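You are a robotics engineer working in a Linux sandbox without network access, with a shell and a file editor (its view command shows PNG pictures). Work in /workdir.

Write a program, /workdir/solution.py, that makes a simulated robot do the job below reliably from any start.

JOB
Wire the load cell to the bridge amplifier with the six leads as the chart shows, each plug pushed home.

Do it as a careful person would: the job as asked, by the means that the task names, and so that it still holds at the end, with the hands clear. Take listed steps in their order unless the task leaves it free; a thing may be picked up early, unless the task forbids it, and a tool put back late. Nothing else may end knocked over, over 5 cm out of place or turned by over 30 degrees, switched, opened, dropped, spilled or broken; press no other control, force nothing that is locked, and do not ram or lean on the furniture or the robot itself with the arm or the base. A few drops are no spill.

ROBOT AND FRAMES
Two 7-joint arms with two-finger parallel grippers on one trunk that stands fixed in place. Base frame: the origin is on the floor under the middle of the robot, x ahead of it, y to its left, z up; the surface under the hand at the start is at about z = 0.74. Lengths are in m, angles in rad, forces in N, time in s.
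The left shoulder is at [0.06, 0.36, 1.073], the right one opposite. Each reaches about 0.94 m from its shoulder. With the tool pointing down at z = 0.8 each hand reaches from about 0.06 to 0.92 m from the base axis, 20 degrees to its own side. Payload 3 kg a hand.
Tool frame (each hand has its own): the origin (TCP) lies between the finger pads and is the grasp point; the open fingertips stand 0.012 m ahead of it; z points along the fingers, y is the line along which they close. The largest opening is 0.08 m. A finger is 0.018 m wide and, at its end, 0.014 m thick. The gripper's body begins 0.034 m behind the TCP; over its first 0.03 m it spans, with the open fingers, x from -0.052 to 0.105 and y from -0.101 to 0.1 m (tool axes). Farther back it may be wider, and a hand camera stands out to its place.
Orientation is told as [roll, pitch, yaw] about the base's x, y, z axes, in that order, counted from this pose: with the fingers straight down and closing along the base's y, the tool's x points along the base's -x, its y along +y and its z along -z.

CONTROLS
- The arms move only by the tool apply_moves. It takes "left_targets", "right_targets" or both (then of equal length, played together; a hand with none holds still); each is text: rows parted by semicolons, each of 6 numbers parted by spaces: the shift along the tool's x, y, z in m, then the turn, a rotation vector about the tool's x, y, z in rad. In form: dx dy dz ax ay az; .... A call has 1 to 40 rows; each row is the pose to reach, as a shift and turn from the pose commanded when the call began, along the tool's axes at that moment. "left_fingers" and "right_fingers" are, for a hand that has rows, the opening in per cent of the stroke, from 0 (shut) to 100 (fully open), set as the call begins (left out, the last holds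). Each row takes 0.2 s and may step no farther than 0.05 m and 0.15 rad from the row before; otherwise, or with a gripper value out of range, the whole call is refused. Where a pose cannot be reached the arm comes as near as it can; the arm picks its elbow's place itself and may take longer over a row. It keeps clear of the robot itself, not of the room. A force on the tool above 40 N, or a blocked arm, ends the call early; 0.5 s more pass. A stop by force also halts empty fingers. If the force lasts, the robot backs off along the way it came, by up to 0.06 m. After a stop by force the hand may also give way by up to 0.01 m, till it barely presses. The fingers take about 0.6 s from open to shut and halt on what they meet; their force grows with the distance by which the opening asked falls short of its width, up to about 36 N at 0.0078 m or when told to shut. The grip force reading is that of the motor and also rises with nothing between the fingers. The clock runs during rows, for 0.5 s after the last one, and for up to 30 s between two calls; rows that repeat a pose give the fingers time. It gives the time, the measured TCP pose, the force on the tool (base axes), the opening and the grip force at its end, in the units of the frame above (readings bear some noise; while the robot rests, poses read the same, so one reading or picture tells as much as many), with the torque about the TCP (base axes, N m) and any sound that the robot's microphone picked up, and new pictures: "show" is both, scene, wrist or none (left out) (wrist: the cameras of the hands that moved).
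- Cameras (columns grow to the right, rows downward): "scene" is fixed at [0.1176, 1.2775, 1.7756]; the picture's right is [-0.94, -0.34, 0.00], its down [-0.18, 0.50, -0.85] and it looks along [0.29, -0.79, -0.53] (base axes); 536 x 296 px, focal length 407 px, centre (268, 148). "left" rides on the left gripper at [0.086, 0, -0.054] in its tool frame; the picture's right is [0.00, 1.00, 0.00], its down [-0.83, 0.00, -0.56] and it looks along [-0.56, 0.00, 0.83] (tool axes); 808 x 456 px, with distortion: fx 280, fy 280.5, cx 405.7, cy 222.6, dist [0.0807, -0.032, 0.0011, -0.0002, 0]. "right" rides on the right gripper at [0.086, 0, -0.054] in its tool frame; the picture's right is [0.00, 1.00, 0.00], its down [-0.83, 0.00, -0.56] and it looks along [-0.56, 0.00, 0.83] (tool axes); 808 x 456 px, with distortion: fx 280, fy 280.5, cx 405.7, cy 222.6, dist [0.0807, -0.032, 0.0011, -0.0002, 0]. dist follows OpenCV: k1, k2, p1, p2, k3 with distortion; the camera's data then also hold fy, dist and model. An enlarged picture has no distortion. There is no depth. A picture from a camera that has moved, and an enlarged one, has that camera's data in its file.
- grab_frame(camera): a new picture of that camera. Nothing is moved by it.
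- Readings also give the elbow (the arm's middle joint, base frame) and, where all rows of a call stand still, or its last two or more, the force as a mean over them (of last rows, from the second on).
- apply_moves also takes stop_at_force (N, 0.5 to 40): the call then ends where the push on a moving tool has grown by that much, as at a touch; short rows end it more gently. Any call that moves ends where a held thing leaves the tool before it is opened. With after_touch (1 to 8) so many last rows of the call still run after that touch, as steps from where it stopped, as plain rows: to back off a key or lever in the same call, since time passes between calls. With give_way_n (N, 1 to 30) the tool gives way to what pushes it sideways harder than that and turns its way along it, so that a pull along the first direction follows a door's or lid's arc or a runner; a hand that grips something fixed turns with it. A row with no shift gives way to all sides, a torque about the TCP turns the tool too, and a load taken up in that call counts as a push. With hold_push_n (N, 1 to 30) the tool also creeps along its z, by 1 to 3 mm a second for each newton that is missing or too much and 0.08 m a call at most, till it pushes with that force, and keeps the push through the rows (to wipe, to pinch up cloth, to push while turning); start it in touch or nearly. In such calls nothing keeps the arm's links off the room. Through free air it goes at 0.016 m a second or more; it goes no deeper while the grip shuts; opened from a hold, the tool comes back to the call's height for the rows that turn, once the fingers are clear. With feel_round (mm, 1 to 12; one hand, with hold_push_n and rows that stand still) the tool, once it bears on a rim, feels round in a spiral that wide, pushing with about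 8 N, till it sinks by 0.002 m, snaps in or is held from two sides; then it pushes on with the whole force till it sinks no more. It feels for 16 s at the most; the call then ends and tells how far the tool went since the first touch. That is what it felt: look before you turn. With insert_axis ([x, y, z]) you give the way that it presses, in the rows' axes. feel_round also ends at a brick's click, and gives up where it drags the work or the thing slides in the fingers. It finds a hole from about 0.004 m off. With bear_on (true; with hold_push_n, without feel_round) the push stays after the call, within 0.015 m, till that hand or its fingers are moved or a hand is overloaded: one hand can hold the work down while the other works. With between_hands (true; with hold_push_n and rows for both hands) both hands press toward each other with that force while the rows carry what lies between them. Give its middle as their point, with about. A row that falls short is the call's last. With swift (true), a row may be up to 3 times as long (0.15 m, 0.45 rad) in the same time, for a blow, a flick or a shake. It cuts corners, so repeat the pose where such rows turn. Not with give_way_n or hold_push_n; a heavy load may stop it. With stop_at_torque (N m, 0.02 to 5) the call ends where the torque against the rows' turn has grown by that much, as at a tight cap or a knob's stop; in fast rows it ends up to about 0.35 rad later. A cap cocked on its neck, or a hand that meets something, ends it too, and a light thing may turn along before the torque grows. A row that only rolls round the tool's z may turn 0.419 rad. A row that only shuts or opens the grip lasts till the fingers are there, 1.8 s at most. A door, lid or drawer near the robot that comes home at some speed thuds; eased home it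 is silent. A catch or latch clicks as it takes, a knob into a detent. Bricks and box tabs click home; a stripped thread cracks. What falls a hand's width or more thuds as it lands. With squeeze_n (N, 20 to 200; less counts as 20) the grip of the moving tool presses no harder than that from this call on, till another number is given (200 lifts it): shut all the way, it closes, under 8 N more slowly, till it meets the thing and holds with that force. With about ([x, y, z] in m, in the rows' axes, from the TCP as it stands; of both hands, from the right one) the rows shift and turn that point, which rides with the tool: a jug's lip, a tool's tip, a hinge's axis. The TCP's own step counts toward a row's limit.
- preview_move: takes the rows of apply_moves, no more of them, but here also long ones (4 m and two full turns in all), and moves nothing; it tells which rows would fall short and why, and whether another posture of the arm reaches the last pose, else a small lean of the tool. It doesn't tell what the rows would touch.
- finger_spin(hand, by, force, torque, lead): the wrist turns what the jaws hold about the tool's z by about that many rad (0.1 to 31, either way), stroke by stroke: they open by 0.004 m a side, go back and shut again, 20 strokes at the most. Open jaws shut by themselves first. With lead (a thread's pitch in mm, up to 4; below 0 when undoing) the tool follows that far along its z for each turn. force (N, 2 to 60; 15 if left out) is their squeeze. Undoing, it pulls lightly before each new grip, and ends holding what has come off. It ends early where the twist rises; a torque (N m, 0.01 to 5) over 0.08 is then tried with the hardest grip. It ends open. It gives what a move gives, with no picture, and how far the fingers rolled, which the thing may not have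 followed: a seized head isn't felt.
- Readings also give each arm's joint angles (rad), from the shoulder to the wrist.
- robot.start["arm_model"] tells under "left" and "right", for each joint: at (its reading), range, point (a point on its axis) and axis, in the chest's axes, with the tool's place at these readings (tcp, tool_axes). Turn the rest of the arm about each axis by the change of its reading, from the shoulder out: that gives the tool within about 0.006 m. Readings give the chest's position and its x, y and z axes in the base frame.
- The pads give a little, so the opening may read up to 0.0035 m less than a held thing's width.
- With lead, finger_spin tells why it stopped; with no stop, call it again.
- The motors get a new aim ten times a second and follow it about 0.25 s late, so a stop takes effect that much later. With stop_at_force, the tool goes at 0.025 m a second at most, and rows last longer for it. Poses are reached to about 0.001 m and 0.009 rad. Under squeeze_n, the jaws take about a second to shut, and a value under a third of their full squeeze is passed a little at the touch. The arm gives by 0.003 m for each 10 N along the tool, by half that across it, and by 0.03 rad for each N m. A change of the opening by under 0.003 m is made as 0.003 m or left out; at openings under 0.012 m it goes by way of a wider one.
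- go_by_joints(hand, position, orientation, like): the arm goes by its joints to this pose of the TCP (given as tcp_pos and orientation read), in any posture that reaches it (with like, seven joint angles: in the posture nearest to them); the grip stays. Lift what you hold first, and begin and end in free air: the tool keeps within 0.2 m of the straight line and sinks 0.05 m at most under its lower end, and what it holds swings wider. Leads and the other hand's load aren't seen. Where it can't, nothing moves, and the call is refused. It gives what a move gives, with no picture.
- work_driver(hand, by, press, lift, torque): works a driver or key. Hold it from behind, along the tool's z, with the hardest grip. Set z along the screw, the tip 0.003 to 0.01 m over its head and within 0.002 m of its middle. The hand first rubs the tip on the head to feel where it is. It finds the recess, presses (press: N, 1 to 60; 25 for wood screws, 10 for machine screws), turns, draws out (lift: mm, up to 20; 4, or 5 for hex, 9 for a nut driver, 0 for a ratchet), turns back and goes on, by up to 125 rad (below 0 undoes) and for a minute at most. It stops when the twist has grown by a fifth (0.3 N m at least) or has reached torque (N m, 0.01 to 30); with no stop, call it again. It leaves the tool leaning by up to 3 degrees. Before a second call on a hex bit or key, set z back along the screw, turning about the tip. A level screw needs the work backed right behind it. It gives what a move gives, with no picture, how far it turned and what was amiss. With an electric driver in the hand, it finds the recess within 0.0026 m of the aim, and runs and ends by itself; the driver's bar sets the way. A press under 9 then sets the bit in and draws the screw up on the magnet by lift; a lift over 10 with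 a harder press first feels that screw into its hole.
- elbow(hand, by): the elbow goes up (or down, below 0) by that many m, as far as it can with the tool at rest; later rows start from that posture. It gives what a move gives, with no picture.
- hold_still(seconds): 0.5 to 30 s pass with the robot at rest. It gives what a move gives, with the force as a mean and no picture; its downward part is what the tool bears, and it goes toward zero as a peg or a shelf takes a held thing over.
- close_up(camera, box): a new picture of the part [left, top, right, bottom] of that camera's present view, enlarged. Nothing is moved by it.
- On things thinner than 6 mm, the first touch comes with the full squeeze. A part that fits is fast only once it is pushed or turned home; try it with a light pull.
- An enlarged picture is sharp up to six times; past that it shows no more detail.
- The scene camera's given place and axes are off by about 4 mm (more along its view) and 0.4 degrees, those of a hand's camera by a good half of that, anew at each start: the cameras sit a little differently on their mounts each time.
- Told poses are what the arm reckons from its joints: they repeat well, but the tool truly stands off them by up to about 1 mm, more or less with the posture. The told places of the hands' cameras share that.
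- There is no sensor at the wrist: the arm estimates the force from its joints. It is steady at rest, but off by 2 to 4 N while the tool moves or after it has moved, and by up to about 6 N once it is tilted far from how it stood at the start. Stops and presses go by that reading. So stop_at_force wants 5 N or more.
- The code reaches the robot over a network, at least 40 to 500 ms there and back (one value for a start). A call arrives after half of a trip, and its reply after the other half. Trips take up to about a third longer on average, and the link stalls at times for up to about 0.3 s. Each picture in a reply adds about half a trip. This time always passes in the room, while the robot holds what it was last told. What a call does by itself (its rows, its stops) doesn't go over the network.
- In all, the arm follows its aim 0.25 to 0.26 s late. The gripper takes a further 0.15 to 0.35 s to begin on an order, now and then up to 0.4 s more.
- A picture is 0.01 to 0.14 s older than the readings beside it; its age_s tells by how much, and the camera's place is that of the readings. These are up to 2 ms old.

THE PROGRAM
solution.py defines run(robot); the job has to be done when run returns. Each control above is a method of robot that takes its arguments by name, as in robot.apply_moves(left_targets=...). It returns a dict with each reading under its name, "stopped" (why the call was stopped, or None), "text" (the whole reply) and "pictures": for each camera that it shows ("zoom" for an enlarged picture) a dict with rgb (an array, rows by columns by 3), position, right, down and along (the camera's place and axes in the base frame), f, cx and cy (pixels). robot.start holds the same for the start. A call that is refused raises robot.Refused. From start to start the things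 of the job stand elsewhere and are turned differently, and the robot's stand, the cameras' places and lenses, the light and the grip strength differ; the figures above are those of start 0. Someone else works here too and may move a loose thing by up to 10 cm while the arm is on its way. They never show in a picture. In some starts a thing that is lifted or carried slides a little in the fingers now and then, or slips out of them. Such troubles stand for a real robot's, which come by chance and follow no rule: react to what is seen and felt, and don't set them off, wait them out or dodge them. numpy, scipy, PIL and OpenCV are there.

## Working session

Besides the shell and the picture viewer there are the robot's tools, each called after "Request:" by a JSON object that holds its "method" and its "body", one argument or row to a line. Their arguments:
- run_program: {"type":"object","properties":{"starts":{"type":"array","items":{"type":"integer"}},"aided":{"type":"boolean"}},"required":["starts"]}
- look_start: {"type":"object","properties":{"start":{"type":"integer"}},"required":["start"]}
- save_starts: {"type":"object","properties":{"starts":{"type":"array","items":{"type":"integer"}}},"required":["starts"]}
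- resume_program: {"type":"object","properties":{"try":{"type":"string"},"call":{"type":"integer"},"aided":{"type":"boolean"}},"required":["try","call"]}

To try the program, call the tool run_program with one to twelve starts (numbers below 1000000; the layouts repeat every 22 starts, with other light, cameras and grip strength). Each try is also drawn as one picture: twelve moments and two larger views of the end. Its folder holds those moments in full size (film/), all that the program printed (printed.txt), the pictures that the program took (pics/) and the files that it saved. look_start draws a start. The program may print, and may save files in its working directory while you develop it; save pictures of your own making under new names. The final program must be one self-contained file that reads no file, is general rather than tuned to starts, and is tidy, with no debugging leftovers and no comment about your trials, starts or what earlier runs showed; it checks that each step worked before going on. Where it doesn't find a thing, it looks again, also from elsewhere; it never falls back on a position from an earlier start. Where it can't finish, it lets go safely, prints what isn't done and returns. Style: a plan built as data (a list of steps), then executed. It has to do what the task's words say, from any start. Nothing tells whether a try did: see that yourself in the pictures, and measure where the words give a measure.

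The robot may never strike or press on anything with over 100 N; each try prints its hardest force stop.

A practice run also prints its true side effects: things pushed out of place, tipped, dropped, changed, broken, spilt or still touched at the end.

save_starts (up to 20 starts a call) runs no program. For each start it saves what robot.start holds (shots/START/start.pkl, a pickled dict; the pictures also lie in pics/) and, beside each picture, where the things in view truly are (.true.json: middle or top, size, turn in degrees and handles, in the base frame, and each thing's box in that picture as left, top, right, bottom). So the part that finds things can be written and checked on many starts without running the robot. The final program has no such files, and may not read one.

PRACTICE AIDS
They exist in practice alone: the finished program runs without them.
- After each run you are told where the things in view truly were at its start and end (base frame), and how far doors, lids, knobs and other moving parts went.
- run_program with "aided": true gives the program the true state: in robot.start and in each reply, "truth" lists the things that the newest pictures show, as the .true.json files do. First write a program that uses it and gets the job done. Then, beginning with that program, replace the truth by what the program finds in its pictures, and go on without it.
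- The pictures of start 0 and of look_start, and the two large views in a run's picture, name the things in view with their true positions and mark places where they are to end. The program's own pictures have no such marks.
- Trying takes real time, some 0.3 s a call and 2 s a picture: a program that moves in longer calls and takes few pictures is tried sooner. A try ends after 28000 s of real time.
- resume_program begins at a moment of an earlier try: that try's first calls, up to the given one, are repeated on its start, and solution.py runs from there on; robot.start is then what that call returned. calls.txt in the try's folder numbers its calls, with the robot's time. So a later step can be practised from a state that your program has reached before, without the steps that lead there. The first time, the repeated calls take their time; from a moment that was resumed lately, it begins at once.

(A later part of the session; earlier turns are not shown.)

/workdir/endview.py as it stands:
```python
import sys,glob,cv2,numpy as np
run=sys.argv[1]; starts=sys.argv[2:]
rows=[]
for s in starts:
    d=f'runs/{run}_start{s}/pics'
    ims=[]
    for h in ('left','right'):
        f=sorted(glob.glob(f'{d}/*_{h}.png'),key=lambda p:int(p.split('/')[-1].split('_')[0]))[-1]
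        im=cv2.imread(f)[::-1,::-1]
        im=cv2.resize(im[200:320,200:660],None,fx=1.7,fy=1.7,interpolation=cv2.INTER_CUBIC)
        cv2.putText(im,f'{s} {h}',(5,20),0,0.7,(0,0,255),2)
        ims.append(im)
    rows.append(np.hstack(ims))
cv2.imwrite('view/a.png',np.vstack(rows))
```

View /workdir/view/a.png

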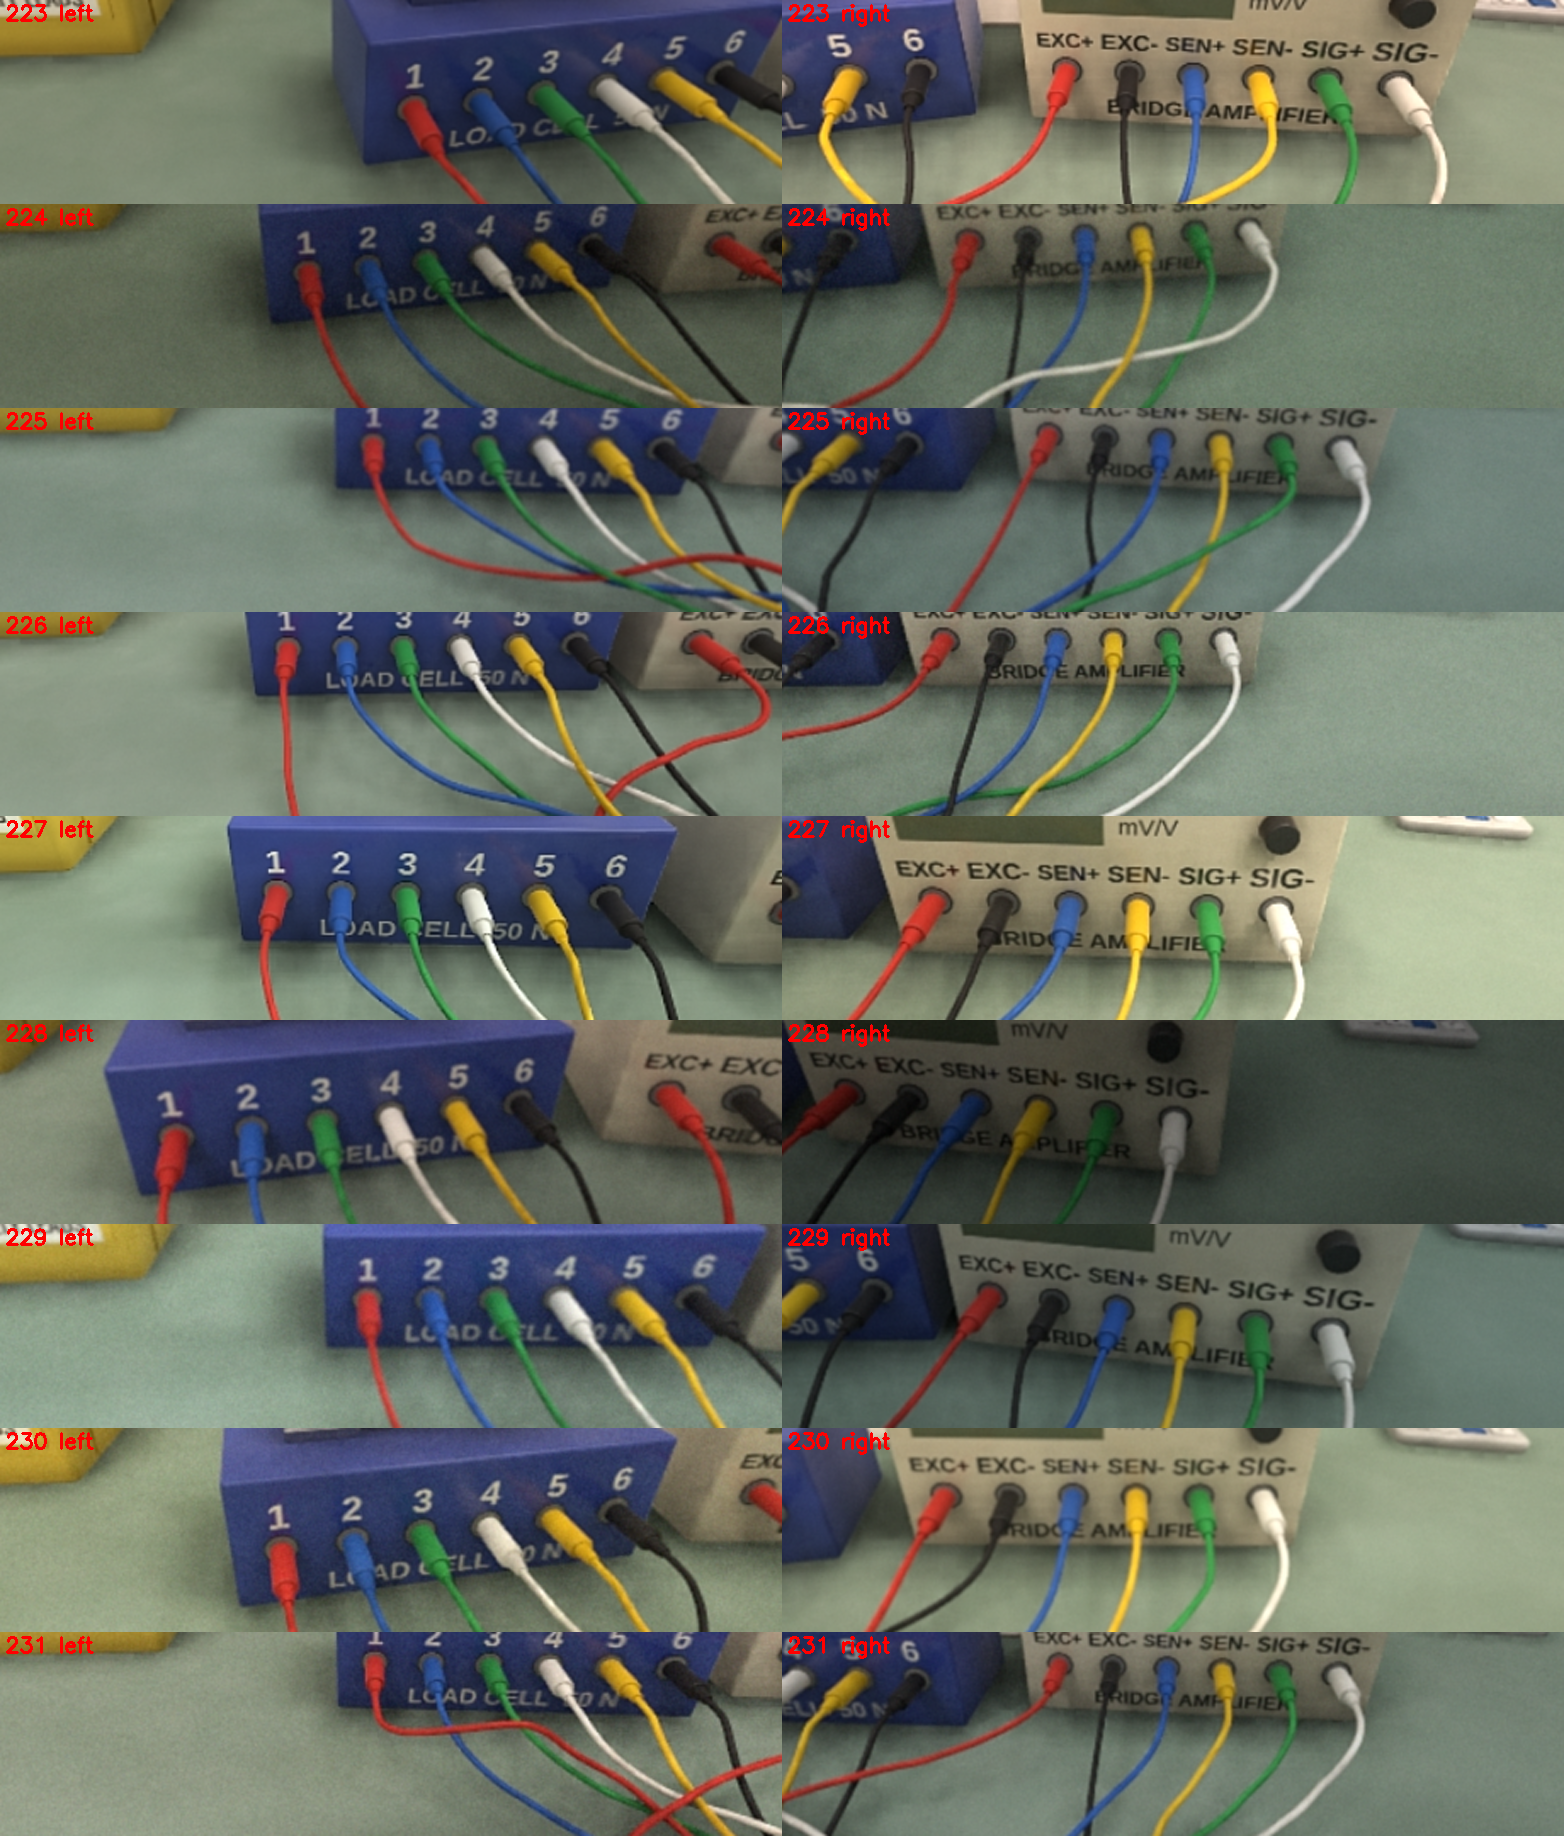

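Request:
{"method": "run_program", "body": {
  "starts": [232,233,234,235,236,237,238,239,240,241]
}}

```text
start 232: the program ran to its end; ended at 1273 s after 551 calls; force stops 0; side effects: none; picture: runs/068_start232/film.png
truly, at the start (base frame, m): red lead middle [0.68, 0.246, 0.742]; red plug middle [0.718, 0.343, 0.746], turned 99.0 degrees; red plug middle [0.762, 0.356, 0.746], turned -167.0 degrees; blue lead middle [0.508, -0.306, 0.742]; blue plug middle [0.528, -0.166, 0.746], turned 2.0 degrees; blue plug middle [0.572, -0.18, 0.746], turned 159.0 degrees; green lead middle [0.593, -0.039, 0.742]; green plug middle [0.621, 0.1, 0.746], turned 156.0 degrees; green plug middle [0.664, 0.084, 0.746], turned 154.0 degrees; white lead middle [0.669, -0.417, 0.742]; white plug middle [0.687, -0.277, 0.746], turned 159.0 degrees; white plug middle [0.731, -0.29, 0.746], turned 158.0 degrees; yellow lead middle [0.541, 0.219, 0.742]; yellow plug middle [0.446, 0.324, 0.746], turned -161.0 degrees; yellow plug middle [0.485, 0.349, 0.746], turned 39.0 degrees; black lead middle [0.406, -0.095, 0.742]
truly, at the end (base frame, m): red lead middle [0.607, 0.107, 0.76]; red plug middle [0.693, 0.236, 0.78], turned -75.0 degrees; red plug middle [0.742, -0.027, 0.78], turned 90.0 degrees; blue lead middle [0.603, 0.037, 0.756]; blue plug middle [0.703, 0.2, 0.78], turned -68.0 degrees; blue plug middle [0.733, -0.101, 0.78], turned 81.0 degrees; green lead middle [0.612, -0.012, 0.755]; green plug middle [0.711, 0.164, 0.78], turned -73.0 degrees; green plug middle [0.726, -0.174, 0.78], turned 83.0 degrees; white lead middle [0.615, -0.045, 0.755]; white plug middle [0.721, 0.128, 0.78], turned -73.0 degrees; white plug middle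 [0.722, -0.211, 0.78], turned -88.0 degrees; yellow lead middle [0.604, -0.025, 0.758]; yellow plug middle [0.73, 0.093, 0.78], turned -75.0 degrees; yellow plug middle [0.73, -0.138, 0.78], turned -94.0 degrees; black lead middle [0.604, -0.009, 0.757]
All twelve plugs are home.

start 233: the program ran to its end; ended at 1237 s after 557 calls; force stops 0; side effects: none; picture: runs/068_start233/film.png
truly, at the start (base frame, m): red lead middle [0.804, 0.209, 0.742]; red plug middle [0.716, 0.32, 0.746], turned 38.0 degrees; red plug middle [0.757, 0.342, 0.746], turned 31.0 degrees; blue lead middle [0.693, -0.47, 0.742]; blue plug middle [0.611, -0.355, 0.746], turned 43.0 degrees; blue plug middle [0.652, -0.334, 0.746], turned -158.0 degrees; green lead middle [0.657, -0.123, 0.742]; green plug middle [0.683, 0.016, 0.746], turned 156.0 degrees; green plug middle [0.726, 0.0, 0.746], turned 154.0 degrees; white lead middle [0.663, -0.392, 0.745]; white plug middle [0.658, -0.252, 0.746], turned 127.0 degrees; white plug middle [0.704, -0.258, 0.746], turned 171.0 degrees; yellow lead middle [0.673, 0.174, 0.742]; yellow plug middle [0.612, 0.302, 0.746], turned -176.0 degrees; yellow plug middle [0.656, 0.315, 0.746], turned 22.0 degrees; black lead middle [0.41, -0.163, 0.742]
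truly, at the end (base frame, m): red lead middle [0.63, -0.003, 0.756]; red plug middle [0.744, 0.142, 0.78], turned -85.0 degrees; red plug middle [0.748, -0.13, 0.78], turned -84.0 degrees; blue lead middle [0.637, -0.052, 0.755]; blue plug middle [0.745, 0.105, 0.78], turned -82.0 degrees; blue plug middle [0.751, -0.204, 0.78], turned -48.0 degrees; green lead middle [0.65, -0.108, 0.754]; green plug middle [0.747, 0.068, 0.78], turned 87.0 degrees; green plug middle [0.753, -0.278, 0.78], turned -52.0 degrees; white lead middle [0.649, -0.144, 0.755]; white plug middle [0.748, 0.031, 0.78], turned -85.0 degrees; white plug middle [0.755, -0.315, 0.78], turned 90.0 degrees; yellow lead middle [0.641, -0.123, 0.761]; yellow plug middle [0.752, -0.24, 0.78], turned -67.0 degrees; yellow plug middle [0.749, -0.006, 0.78], turned -60.0 degrees; black lead middle [0.616, -0.11, 0.754]
All twelve plugs are home.

start 234: the program ran to its end; ended at 1266 s after 541 calls; force stops 0; side effects: none; picture: runs/068_start234/film.png
truly, at the start (base frame, m): red lead middle [0.62, 0.316, 0.742]; red plug middle [0.686, 0.442, 0.746], turned -16.0 degrees; red plug middle [0.723, 0.414, 0.746], turned 140.0 degrees; blue lead middle [0.539, -0.329, 0.742]; blue plug middle [0.544, -0.188, 0.746], turned 7.0 degrees; blue plug middle [0.589, -0.197, 0.746], turned 166.0 degrees; green lead middle [0.744, 0.012, 0.742]; green plug middle [0.707, 0.149, 0.746], turned -178.0 degrees; green plug middle [0.752, 0.153, 0.746], turned -180.0 degrees; white lead middle [0.669, -0.334, 0.742]; white plug middle [0.66, -0.192, 0.746], turned 171.0 degrees; white plug middle [0.705, -0.197, 0.746], turned 169.0 degrees; yellow lead middle [0.488, 0.216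, 0.742]; yellow plug middle [0.46, 0.351, 0.746], turned -178.0 degrees; yellow plug middle [0.506, 0.357, 0.746], turned 9.0 degrees; black lead middle [0.503, 0.02, 0.742]
truly, at the end (base frame, m): red lead middle [0.66, 0.116, 0.756]; red plug middle [0.786, 0.242, 0.78], turned -84.0 degrees; red plug middle [0.783, -0.01, 0.78], turned 79.0 degrees; blue lead middle [0.686, 0.066, 0.76]; blue plug middle [0.787, 0.205, 0.78], turned -88.0 degrees; blue plug middle [0.774, -0.083, 0.78], turned -95.0 degrees; green lead middle [0.675, 0.013, 0.758]; green plug middle [0.789, 0.168, 0.78], turned -86.0 degrees; green plug middle [0.766, -0.157, 0.78], turned 82.0 degrees; white lead middle [0.668, -0.025, 0.754]; white plug middle [0.79, 0.131, 0.78], turned -81.0 degrees; white plug middle [0.761, -0.193, 0.78], turned 17.0 degrees; yellow lead middle [0.654, 0.008, 0.76]; yellow plug middle [0.793, 0.095, 0.78], turned -88.0 degrees; yellow plug middle [0.771, -0.12, 0.78], turned -99.0 degrees; black lead middle [0.652, 0.012, 0.754]
the green lead is not where it was seen
the green lead is not where it was seen
All twelve plugs are home.

start 235: the program ran to its end; ended at 1352 s after 579 calls; force stops 0; side effects: none; picture: runs/068_start235/film.png
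truly, at the start (base frame, m): red lead middle [0.667, 0.252, 0.742]; red plug middle [0.624, 0.388, 0.746], turned 28.0 degrees; red plug middle [0.669, 0.394, 0.746], turned -175.0 degrees; blue lead middle [0.622, -0.348, 0.742]; blue plug middle [0.536, -0.236, 0.746], turned 47.0 degrees; blue plug middle [0.577, -0.214, 0.746], turned -155.0 degrees; green lead middle [0.694, -0.118, 0.742]; green plug middle [0.616, 0.0, 0.746], turned -160.0 degrees; green plug middle [0.658, 0.019, 0.746], turned -161.0 degrees; white lead middle [0.792, -0.451, 0.742]; white plug middle [0.705, -0.339, 0.746], turned -155.0 degrees; white plug middle [0.746, -0.317, 0.746], turned -157.0 degrees; yellow lead middle [0.456, 0.15, 0.742]; yellow plug middle [0.508, 0.282, 0.746], turned 137.0 degrees; yellow plug middle [0.547, 0.258, 0.746], turned -25.0 degrees; black lead middle [0.573, -0.064, 0.742]
truly, at the end (base frame, m): red lead middle [0.596, 0.035, 0.758]; red plug middle [0.695, 0.183, 0.78], turned -76.0 degrees; red plug middle [0.739, -0.061, 0.78], turned 81.0 degrees; blue lead middle [0.604, -0.011, 0.756]; blue plug middle [0.703, 0.147, 0.78], turned -70.0 degrees; blue plug middle [0.741, -0.135, 0.78], turned -83.0 degrees; green lead middle [0.616, -0.06, 0.757]; green plug middle [0.71, 0.111, 0.78], turned -69.0 degrees; green plug middle [0.743, -0.208, 0.78], turned -84.0 degrees; white lead middle [0.62, -0.096, 0.757]; white plug middle [0.717, 0.074, 0.78], turned 100.0 degrees; white plug middle [0.743, -0.245, 0.78], turned -81.0 degrees; yellow lead middle [0.605, -0.078, 0.758]; yellow plug middle [0.725, 0.038, 0.78], turned -75.0 degrees; yellow plug middle [0.742, -0.172, 0.779], turned -65.0 degrees; black lead middle [0.602,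 -0.061, 0.753]
All twelve plugs are home.

start 236: the program ran to its end; ended at 1264 s after 577 calls; force stops 0; side effects: none; picture: runs/068_start236/film.png
truly, at the start (base frame, m): red lead middle [0.757, 0.282, 0.742]; red plug middle [0.76, 0.424, 0.746], turned 168.0 degrees; red plug middle [0.805, 0.416, 0.746], turned 166.0 degrees; blue lead middle [0.637, -0.459, 0.743]; blue plug middle [0.614, -0.319, 0.746], turned 179.0 degrees; blue plug middle [0.66, -0.319, 0.746], turned 179.0 degrees; green lead middle [0.609, -0.052, 0.742]; green plug middle [0.619, 0.089, 0.746], turned 163.0 degrees; green plug middle [0.664, 0.079, 0.746], turned 161.0 degrees; white lead middle [0.624, -0.37, 0.742]; white plug middle [0.604, -0.229, 0.746], turned 174.0 degrees; white plug middle [0.65, -0.23, 0.746], turned 170.0 degrees; yellow lead middle [0.63, 0.277, 0.742]; yellow plug middle [0.537, 0.384, 0.746], turned -161.0 degrees; yellow plug middle [0.576, 0.408, 0.746], turned 38.0 degrees; black lead middle [0.526, -0.148, 0.742]
truly, at the end (base frame, m): red lead middle [0.615, 0.096, 0.769]; red plug middle [0.721, 0.202, 0.78], turned -89.0 degrees; red plug middle [0.716, -0.057, 0.78], turned -89.0 degrees; blue lead middle [0.607, 0.005, 0.757]; blue plug middle [0.721, 0.165, 0.78], turned 89.0 degrees; blue plug middle [0.719, -0.131, 0.78], turned -87.0 degrees; green lead middle [0.623, -0.043, 0.758]; green plug middle [0.722, 0.128, 0.78], turned 91.0 degrees; green plug middle [0.722, -0.205, 0.78], turned 90.0 degrees; white lead middle [0.618, -0.073, 0.756]; white plug middle [0.722, 0.091, 0.78], turned -86.0 degrees; white plug middle [0.724, -0.241, 0.78], turned -85.0 degrees; yellow lead middle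 [0.595, -0.06, 0.757]; yellow plug middle [0.723, 0.054, 0.78], turned -72.0 degrees; yellow plug middle [0.722, -0.168, 0.78], turned -87.0 degrees; black lead middle [0.587, -0.032, 0.753]
All twelve plugs are home.

start 237: the program ran to its end; ended at 1228 s after 529 calls; force stops 0; side effects: none; picture: runs/068_start237/film.png
truly, at the start (base frame, m): red lead middle [0.697, 0.223, 0.742]; red plug middle [0.68, 0.359, 0.746], turned 53.0 degrees; red plug middle [0.726, 0.365, 0.746], turned -174.0 degrees; blue lead middle [0.645, -0.25, 0.743]; blue plug middle [0.606, -0.113, 0.746], turned 34.0 degrees; blue plug middle [0.652, -0.108, 0.746], turned -112.0 degrees; green lead middle [0.69, -0.1, 0.742]; green plug middle [0.636, -0.028, 0.746], turned -156.0 degrees; green plug middle [0.677, -0.007, 0.746], turned -158.0 degrees; white lead middle [0.749, -0.343, 0.742]; white plug middle [0.648, -0.243, 0.746], turned -80.0 degrees; white plug middle [0.685, -0.216, 0.746], turned -152.0 degrees; yellow lead middle [0.489, 0.149, 0.742]; yellow plug middle [0.539, 0.282, 0.746], turned 138.0 degrees; yellow plug middle [0.579, 0.259, 0.746], turned -24.0 degrees; black lead middle [0.525, -0.157, 0.742]
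truly, at the end (base frame, m): red lead middle [0.616, 0.088, 0.756]; red plug middle [0.722, 0.209, 0.78], turned -83.0 degrees; red plug middle [0.752, -0.046, 0.78], turned 84.0 degrees; blue lead middle [0.625, 0.027, 0.755]; blue plug middle [0.749, -0.12, 0.78], turned 84.0 degrees; blue plug middle [0.725, 0.172, 0.78], turned 95.0 degrees; green lead middle [0.652, -0.048, 0.77]; green plug middle [0.744, -0.194, 0.78], turned -93.0 degrees; green plug middle [0.728, 0.135, 0.78], turned -81.0 degrees; white lead middle [0.629, -0.07, 0.758]; white plug middle [0.731, 0.098, 0.78], turned -80.0 degrees; white plug middle [0.743, -0.231, 0.78], turned -66.0 degrees; yellow lead middle [0.611, -0.05, 0.759]; yellow plug middle [0.734, 0.062, 0.78], turned -90.0 degrees; yellow plug middle [0.746, -0.157, 0.78], turned -88.0 degrees; black lead middle [0.61, -0.045, 0.754]
All twelve plugs are home.

start 238: the program ran to its end; ended at 1200 s after 537 calls; force stops 0; side effects: none; picture: runs/068_start238/film.png
truly, at the start (base frame, m): red lead middle [0.663, 0.35, 0.742]; red plug middle [0.711, 0.484, 0.746], turned -8.0 degrees; red plug middle [0.751, 0.462, 0.746], turned 148.0 degrees; blue lead middle [0.541, -0.299, 0.744]; blue plug middle [0.505, -0.162, 0.746], turned 7.0 degrees; blue plug middle [0.551, -0.158, 0.746], turned 7.0 degrees; green lead middle [0.596, -0.112, 0.743]; green plug middle [0.569, 0.022, 0.746], turned -169.0 degrees; green plug middle [0.612, 0.033, 0.746], turned 173.0 degrees; white lead middle [0.589, -0.347, 0.742]; white plug middle [0.628, -0.214, 0.746], turned 167.0 degrees; white plug middle [0.669, -0.229, 0.746], turned -17.0 degrees; yellow lead middle [0.461, 0.237, 0.742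]; yellow plug middle [0.51, 0.369, 0.746], turned 138.0 degrees; yellow plug middle [0.55, 0.347, 0.746], turned -24.0 degrees; black lead middle [0.549, -0.023, 0.742]
truly, at the end (base frame, m): red lead middle [0.62, 0.114, 0.757]; red plug middle [0.74, 0.245, 0.78], turned -84.0 degrees; red plug middle [0.74, -0.024, 0.78], turned -95.0 degrees; blue lead middle [0.624, 0.055, 0.756]; blue plug middle [0.741, 0.208, 0.78], turned -86.0 degrees; blue plug middle [0.734, -0.098, 0.78], turned -81.0 degrees; green lead middle [0.631, 0.002, 0.756]; green plug middle [0.742, 0.171, 0.78], turned -86.0 degrees; green plug middle [0.727, -0.172, 0.78], turned 61.0 degrees; white lead middle [0.631, -0.034, 0.755]; white plug middle [0.744, 0.134, 0.78], turned -84.0 degrees; white plug middle [0.724, -0.209, 0.78], turned -80.0 degrees; yellow lead middle [0.611, -0.01, 0.759]; yellow plug middle [0.745, 0.097, 0.78], turned -88.0 degrees; yellow plug middle [0.73, -0.135, 0.78], turned -92.0 degrees; black lead middle [0.607, 0.003, 0.756]
All twelve plugs are home.

start 239: the program ran to its end; ended at 1318 s after 579 calls; force stops 0; side effects: none; picture: runs/068_start239/film.png
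truly, at the start (base frame, m): red lead middle [0.762, 0.12, 0.742]; red plug middle [0.756, 0.262, 0.746], turned 169.0 degrees; red plug middle [0.802, 0.256, 0.746], turned 168.0 degrees; blue lead middle [0.475, -0.449, 0.742]; blue plug middle [0.5, -0.309, 0.746], turned -1.0 degrees; blue plug middle [0.543, -0.324, 0.746], turned 158.0 degrees; green lead middle [0.648, -0.212, 0.742]; green plug middle [0.658, -0.071, 0.746], turned 171.0 degrees; green plug middle [0.702, -0.081, 0.746], turned 147.0 degrees; white lead middle [0.603, -0.494, 0.742]; white plug middle [0.615, -0.353, 0.746], turned 160.0 degrees; white plug middle [0.66, -0.364, 0.746], turned 158.0 degrees; yellow lead middle [0.548, 0.1, 0.742]; yellow plug middle [0.447, 0.199, 0.746], turned -156.0 degrees; yellow plug middle [0.485, 0.226, 0.746], turned 42.0 degrees; black lead middle [0.645, -0.263, 0.744]
truly, at the end (base frame, m): red lead middle [0.602, -0.045, 0.756]; red plug middle [0.725, 0.092, 0.78], turned -90.0 degrees; red plug middle [0.715, -0.178, 0.78], turned 96.0 degrees; blue lead middle [0.612, -0.104, 0.758]; blue plug middle [0.723, 0.055, 0.78], turned -84.0 degrees; blue plug middle [0.725, -0.252, 0.78], turned -81.0 degrees; green lead middle [0.63, -0.155, 0.755]; green plug middle [0.722, 0.018, 0.78], turned -90.0 degrees; green plug middle [0.734, -0.325, 0.78], turned 95.0 degrees; white lead middle [0.63, -0.196, 0.758]; white plug middle [0.722, -0.019, 0.78], turned -88.0 degrees; white plug middle [0.739, -0.362, 0.78], turned -81.0 degrees; yellow lead middle [0.6, -0.176, 0.757]; yellow plug middle [0.721, -0.056, 0.78], turned -89.0 degrees; yellow plug middle [0.73, -0.288, 0.78], turned 95.0 degrees; black lead middle [0.588, -0.151,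 0.752]
All twelve plugs are home.

start 240: the program ran to its end; ended at 1072 s after 496 calls; force stops 0; side effects: none; picture: runs/068_start240/film.png
truly, at the start (base frame, m): red lead middle [0.767, 0.082, 0.742]; red plug middle [0.669, 0.185, 0.746], turned -152.0 degrees; red plug middle [0.707, 0.21, 0.746], turned -149.0 degrees; blue lead middle [0.602, -0.387, 0.742]; blue plug middle [0.546, -0.256, 0.746], turned 33.0 degrees; blue plug middle [0.591, -0.245, 0.746], turned -169.0 degrees; green lead middle [0.732, -0.122, 0.742]; green plug middle [0.696, 0.015, 0.746], turned -179.0 degrees; green plug middle [0.742, 0.019, 0.746], turned 179.0 degrees; white lead middle [0.698, -0.419, 0.742]; white plug middle [0.663, -0.282, 0.746], turned -179.0 degrees; white plug middle [0.709, -0.278, 0.746], turned 180.0 degrees; yellow lead middle [0.598, 0.161, 0.742]; yellow plug middle [0.503, 0.265, 0.746], turned -159.0 degrees; yellow plug middle [0.541, 0.291, 0.746], turned 39.0 degrees; black lead middle [0.597, -0.113, 0.742]
truly, at the end (base frame, m): red lead middle [0.665, 0.031, 0.757]; red plug middle [0.788, 0.154, 0.78], turned 88.0 degrees; red plug middle [0.787, -0.107, 0.78], turned -98.0 degrees; blue lead middle [0.666, -0.027, 0.758]; blue plug middle [0.788, 0.117, 0.78], turned -88.0 degrees; blue plug middle [0.777, -0.18, 0.78], turned 63.0 degrees; green lead middle [0.672, -0.078, 0.753]; green plug middle [0.789, 0.08, 0.78], turned 88.0 degrees; green plug middle [0.764, -0.253, 0.78], turned -97.0 degrees; white lead middle [0.668, -0.115, 0.758]; white plug middle [0.789, 0.043, 0.78], turned -87.0 degrees; white plug middle [0.76, -0.29, 0.78], turned 78.0 degrees; yellow lead middle [0.653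, -0.086, 0.76]; yellow plug middle [0.789, 0.006, 0.78], turned -81.0 degrees; yellow plug middle [0.77, -0.217, 0.78], turned 81.0 degrees; black lead middle [0.653, -0.081, 0.753]
All twelve plugs are home.

start 241: the program ran to its end; ended at 1336 s after 589 calls; force stops 0; side effects: none; picture: runs/068_start241/film.png
truly, at the start (base frame, m): red lead middle [0.79, 0.085, 0.742]; red plug middle [0.742, 0.218, 0.746], turned 16.0 degrees; red plug middle [0.788, 0.226, 0.746], turned -176.0 degrees; blue lead middle [0.552, -0.339, 0.742]; blue plug middle [0.505, -0.206, 0.746], turned 29.0 degrees; blue plug middle [0.551, -0.197, 0.746], turned -173.0 degrees; green lead middle [0.657, -0.162, 0.742]; green plug middle [0.626, -0.023, 0.746], turned 177.0 degrees; green plug middle [0.672, -0.02, 0.746], turned 174.0 degrees; white lead middle [0.645, -0.443, 0.743]; white plug middle [0.626, -0.303, 0.746], turned -172.0 degrees; white plug middle [0.672, -0.304, 0.746], turned 167.0 degrees; yellow lead middle [0.468, 0.131, 0.742]; yellow plug middle [0.506, 0.268, 0.746], turned 143.0 degrees; yellow plug middle [0.548, 0.248, 0.746], turned -19.0 degrees; black lead middle [0.63, -0.283, 0.743]
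truly, at the end (base frame, m): red lead middle [0.59, -0.058, 0.758]; red plug middle [0.696, 0.083, 0.779], turned -69.0 degrees; red plug middle [0.73, -0.175, 0.78], turned -94.0 degrees; blue lead middle [0.597, -0.107, 0.754]; blue plug middle [0.703, 0.046, 0.78], turned -78.0 degrees; blue plug middle [0.722, -0.249, 0.78], turned 82.0 degrees; green lead middle [0.615, -0.165, 0.756]; green plug middle [0.71, 0.01, 0.78], turned 102.0 degrees; green plug middle [0.714, -0.322, 0.78], turned -97.0 degrees; white lead middle [0.607, -0.193, 0.756]; white plug middle [0.718, -0.026, 0.78], turned 93.0 degrees; white plug middle [0.711, -0.359, 0.78], turned 82.0 degrees; yellow lead middle [0.601, -0.175, 0.761]; yellow plug middle [0.725, -0.063, 0.78], turned -79.0 degrees; yellow plug middle [0.718, -0.285, 0.78], turned -98.0 degrees; black lead middle [0.602, -0.182, 0.756]
All twelve plugs are home.
```

```bash
cd /workdir; python endview.py 068 232 233 234 235 236 237 238 239 240 241; cmp solution.py runs/068_start241/solution.py && cmp solution.py runs/067_start220/solution.py && echo same; grep -n "#" solution.py | cut -c1-150; for d in runs/06[78]_start*; do awk -v d=$d '{c[$4]++} END{printf "%s", d; for(k in c) printf " %s=%d",k,c[k]; print ""}' $d/calls.txt; done | head -4
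```

```text
same
13:# The hook-up chart (load cell socket, lead, amplifier socket) and the panels' labels from left to right.
20:# Sizes of the things, in m.
54:# ---------------------------------------------------------------- pictures
147:# ---------------------------------------------------------------- the two instruments
297:# ---------------------------------------------------------------- leads on the bench
299:# Brightness, red over green and blue over green of each lead, as logarithms of its ratio to the mat.
402:        paired = 0.8 * np.min([*past_twin.T, sides.max(1), ends, sleeve], 0)      # the other plug may lie alongside
506:# ---------------------------------------------------------------- the robot
659:# ---------------------------------------------------------------- where the hand can take hold
661:TILT = rad(30)              # leans the gripper's body away from the panels
662:GRIP_BEHIND = 0.009         # from the middle of a plug's body back to the tool's origin
663:GRIP_HEIGHT = 0.0101        # from a gripped plug's axis up to the tool's origin
664:TRAVEL = BENCH + 0.14       # height at which a hand clears the instruments
665:HOIST = BENCH + 0.52        # height at which a lead that is held by one plug hangs free
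666:OVERHANG = 0.05             # how far a cord stands out from the fingers before it hangs down
667:HOOK = 0.12                 # a lead that lies across a cord this near the held plug is carried along
668:RIGHTMOST = -0.47           # keeps a low hand away from the oven
671:# Where the tool touches an instrument to lean it (in the instrument's frame), and its yaw and tilt there.
682:# Fingers, slide rail, body, connector, camera and flange of a hand, in its tool frame.
957:# ---------------------------------------------------------------- a plug between the fingers
959:# In the tool frame, y towards the viewer: the outer face of the near fingertip, and the edges of the two dark pads.
964:# Places along a plug's pin, body, sleeve and cord, and the radius at each.
1025:# ---------------------------------------------------------------- pushing a plug home
1027:PUSH = 8.5                                      # less than it takes to shift the amplifier
1030:FIRM_LIE = np.array([0, 0, 0.002, rad(-6)])     # deeper in the fingers than a plug can be taken off the bench
1031:STAYS = 0.007                                   # a plug that is this near home stays in when it is let go
1144:# ---------------------------------------------------------------- the job
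1146:# Places (x, y to the hand's own side, z) and tilts from which the hands' cameras survey the bench.
1149:CREEP = 0.003       # speed of fingertips that bear on an instrument
1150:SEARCH = [(0, 0), (0, 0.0015), (0.0013, -0.0008), (-0.0013, -0.0008)]     # leftward and upward from a socket's middle
1173:    # ---- moving
1219:    # ---- looking
1285:    # ---- taking hold and letting go
1318:            if not hands.holds(hand):       # the lead may be propped up on others
1379:            if not self.hands.twisted(hand) or self.hands.untwist(hand, target):    # hoisting may turn the shoulder over
1383:    # ---- getting ready
1390:        entry = box.local(between[box.distance(between).argmin()])      # the legs may hold the nearest foot between them
1486:    # ---- plugging in
1604:    # ---- checking
runs/067_start220 preview_move=4 grab_frame=94 apply_moves=390 go_by_joints=16 close_up=27
runs/067_start221 preview_move=4 grab_frame=114 apply_moves=377 go_by_joints=15 close_up=26
runs/067_start222 grab_frame=84 apply_moves=347 go_by_joints=18 close_up=25
runs/067_start223 preview_move=8 grab_frame=110 apply_moves=394 go_by_joints=18 close_up=26
```

View /workdir/view/a.png

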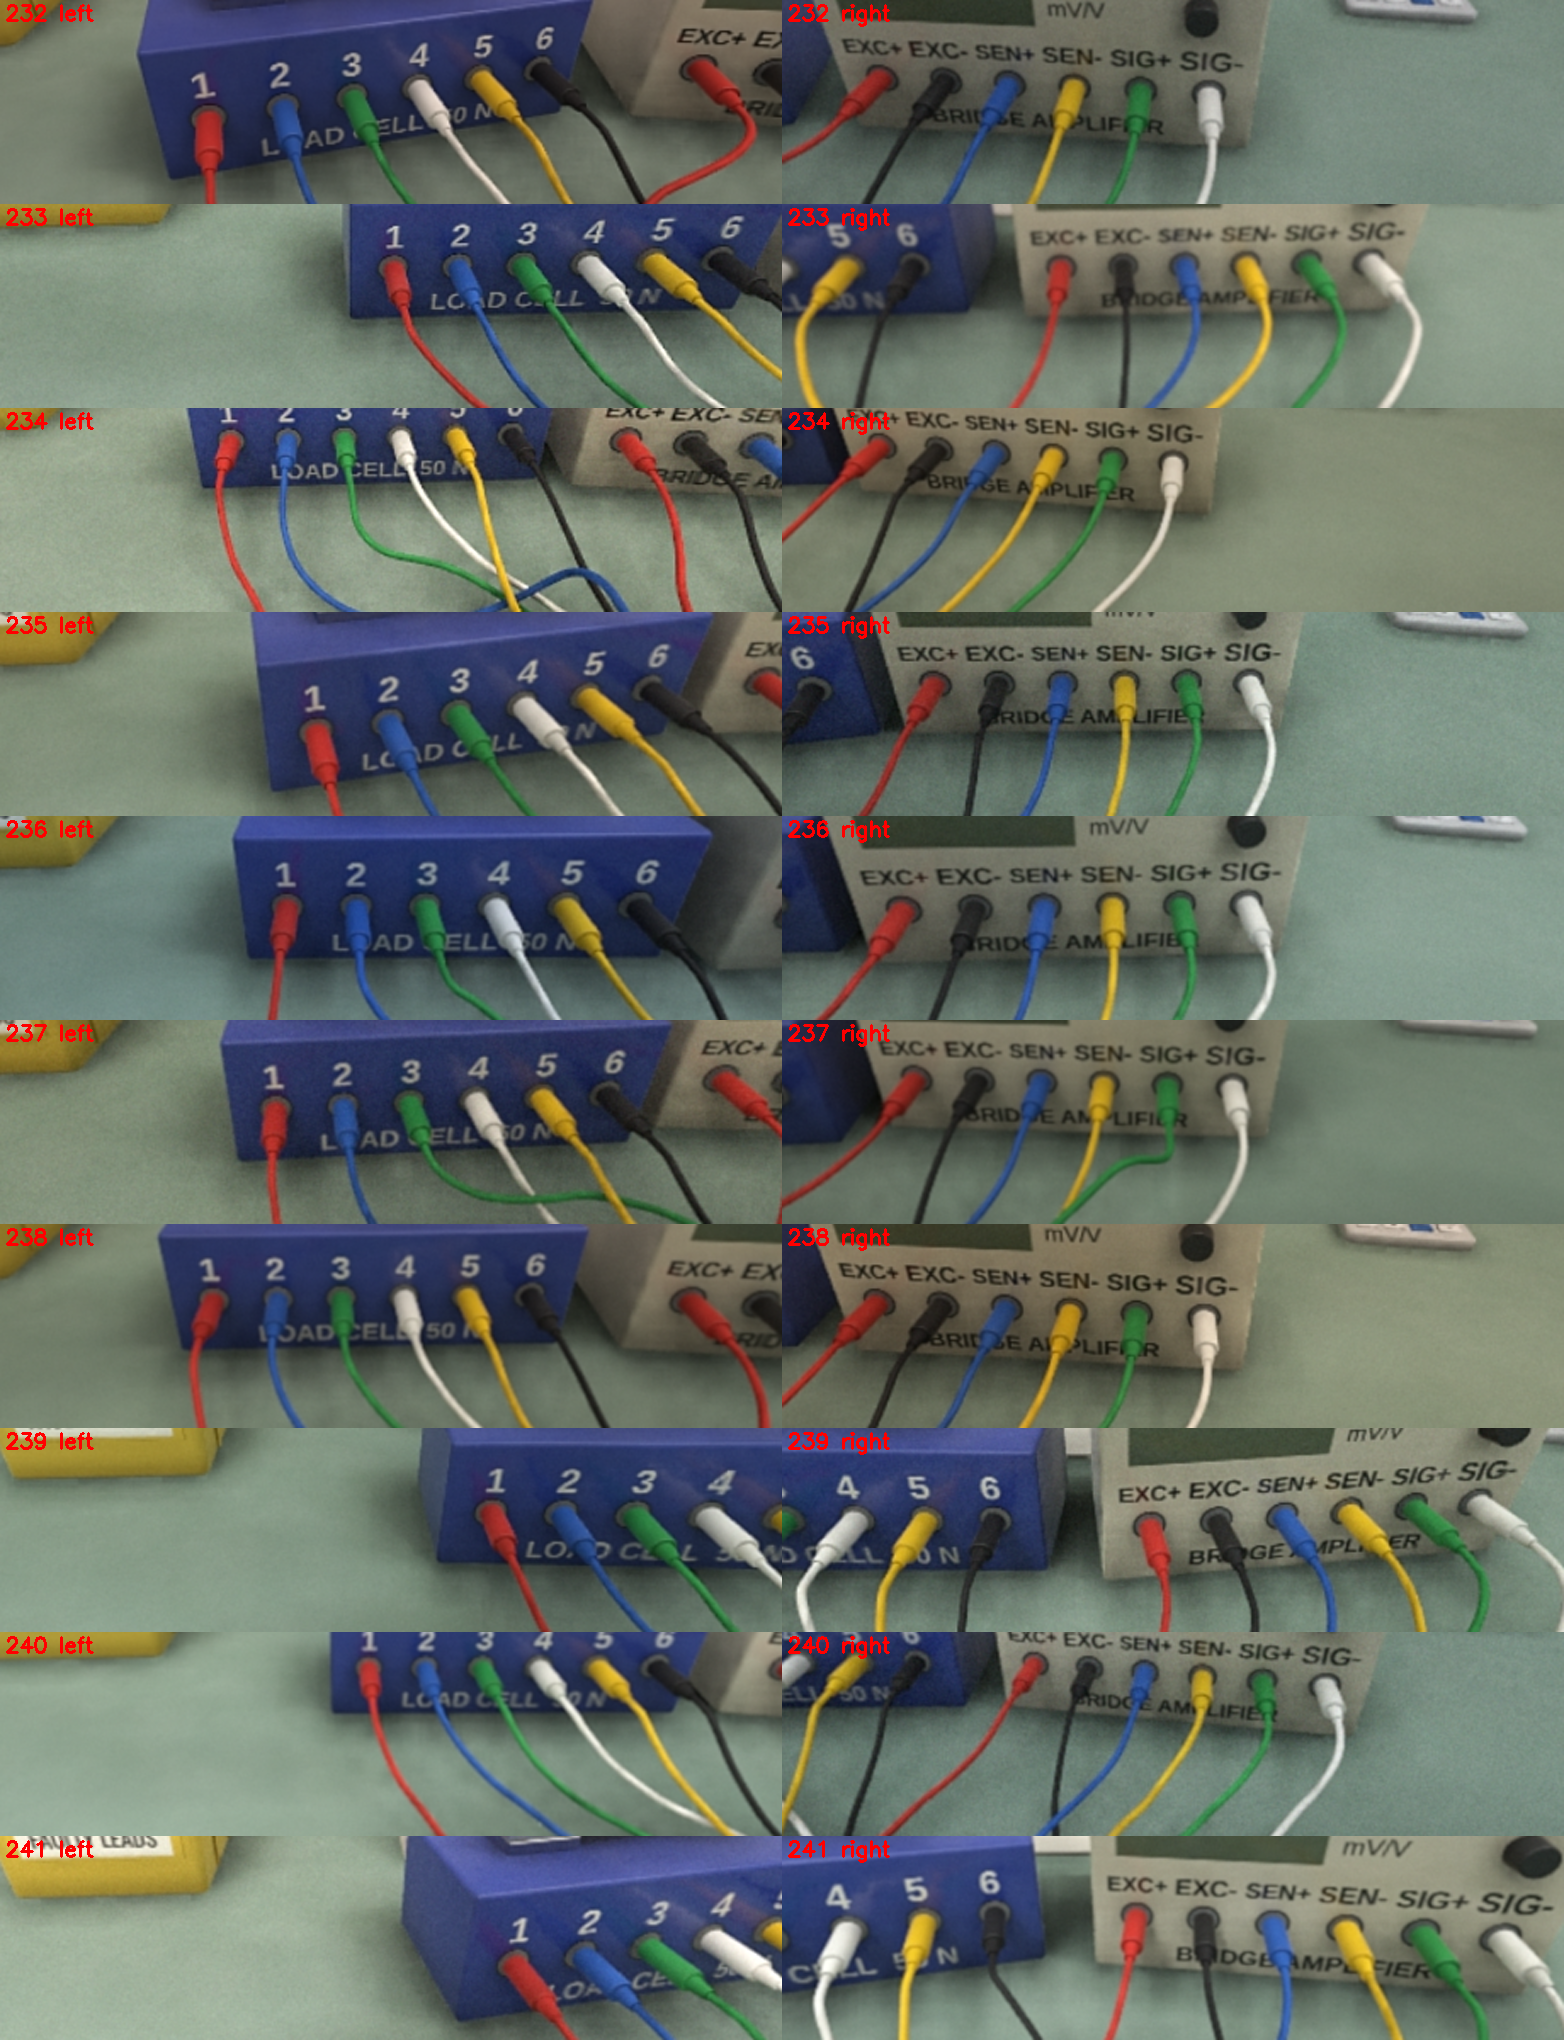

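View /workdir/runs/068_start234/film.png

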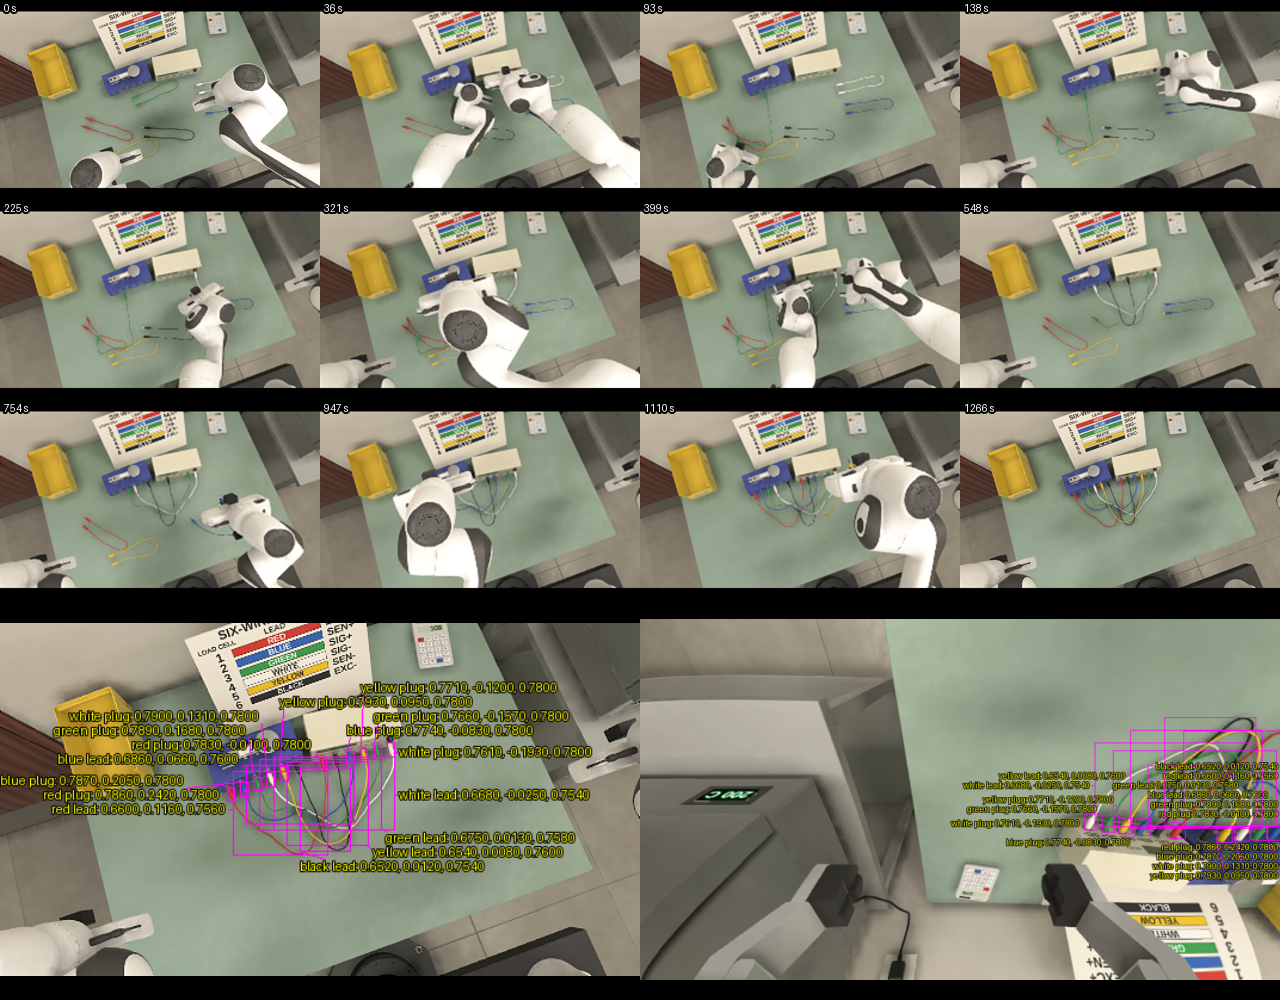

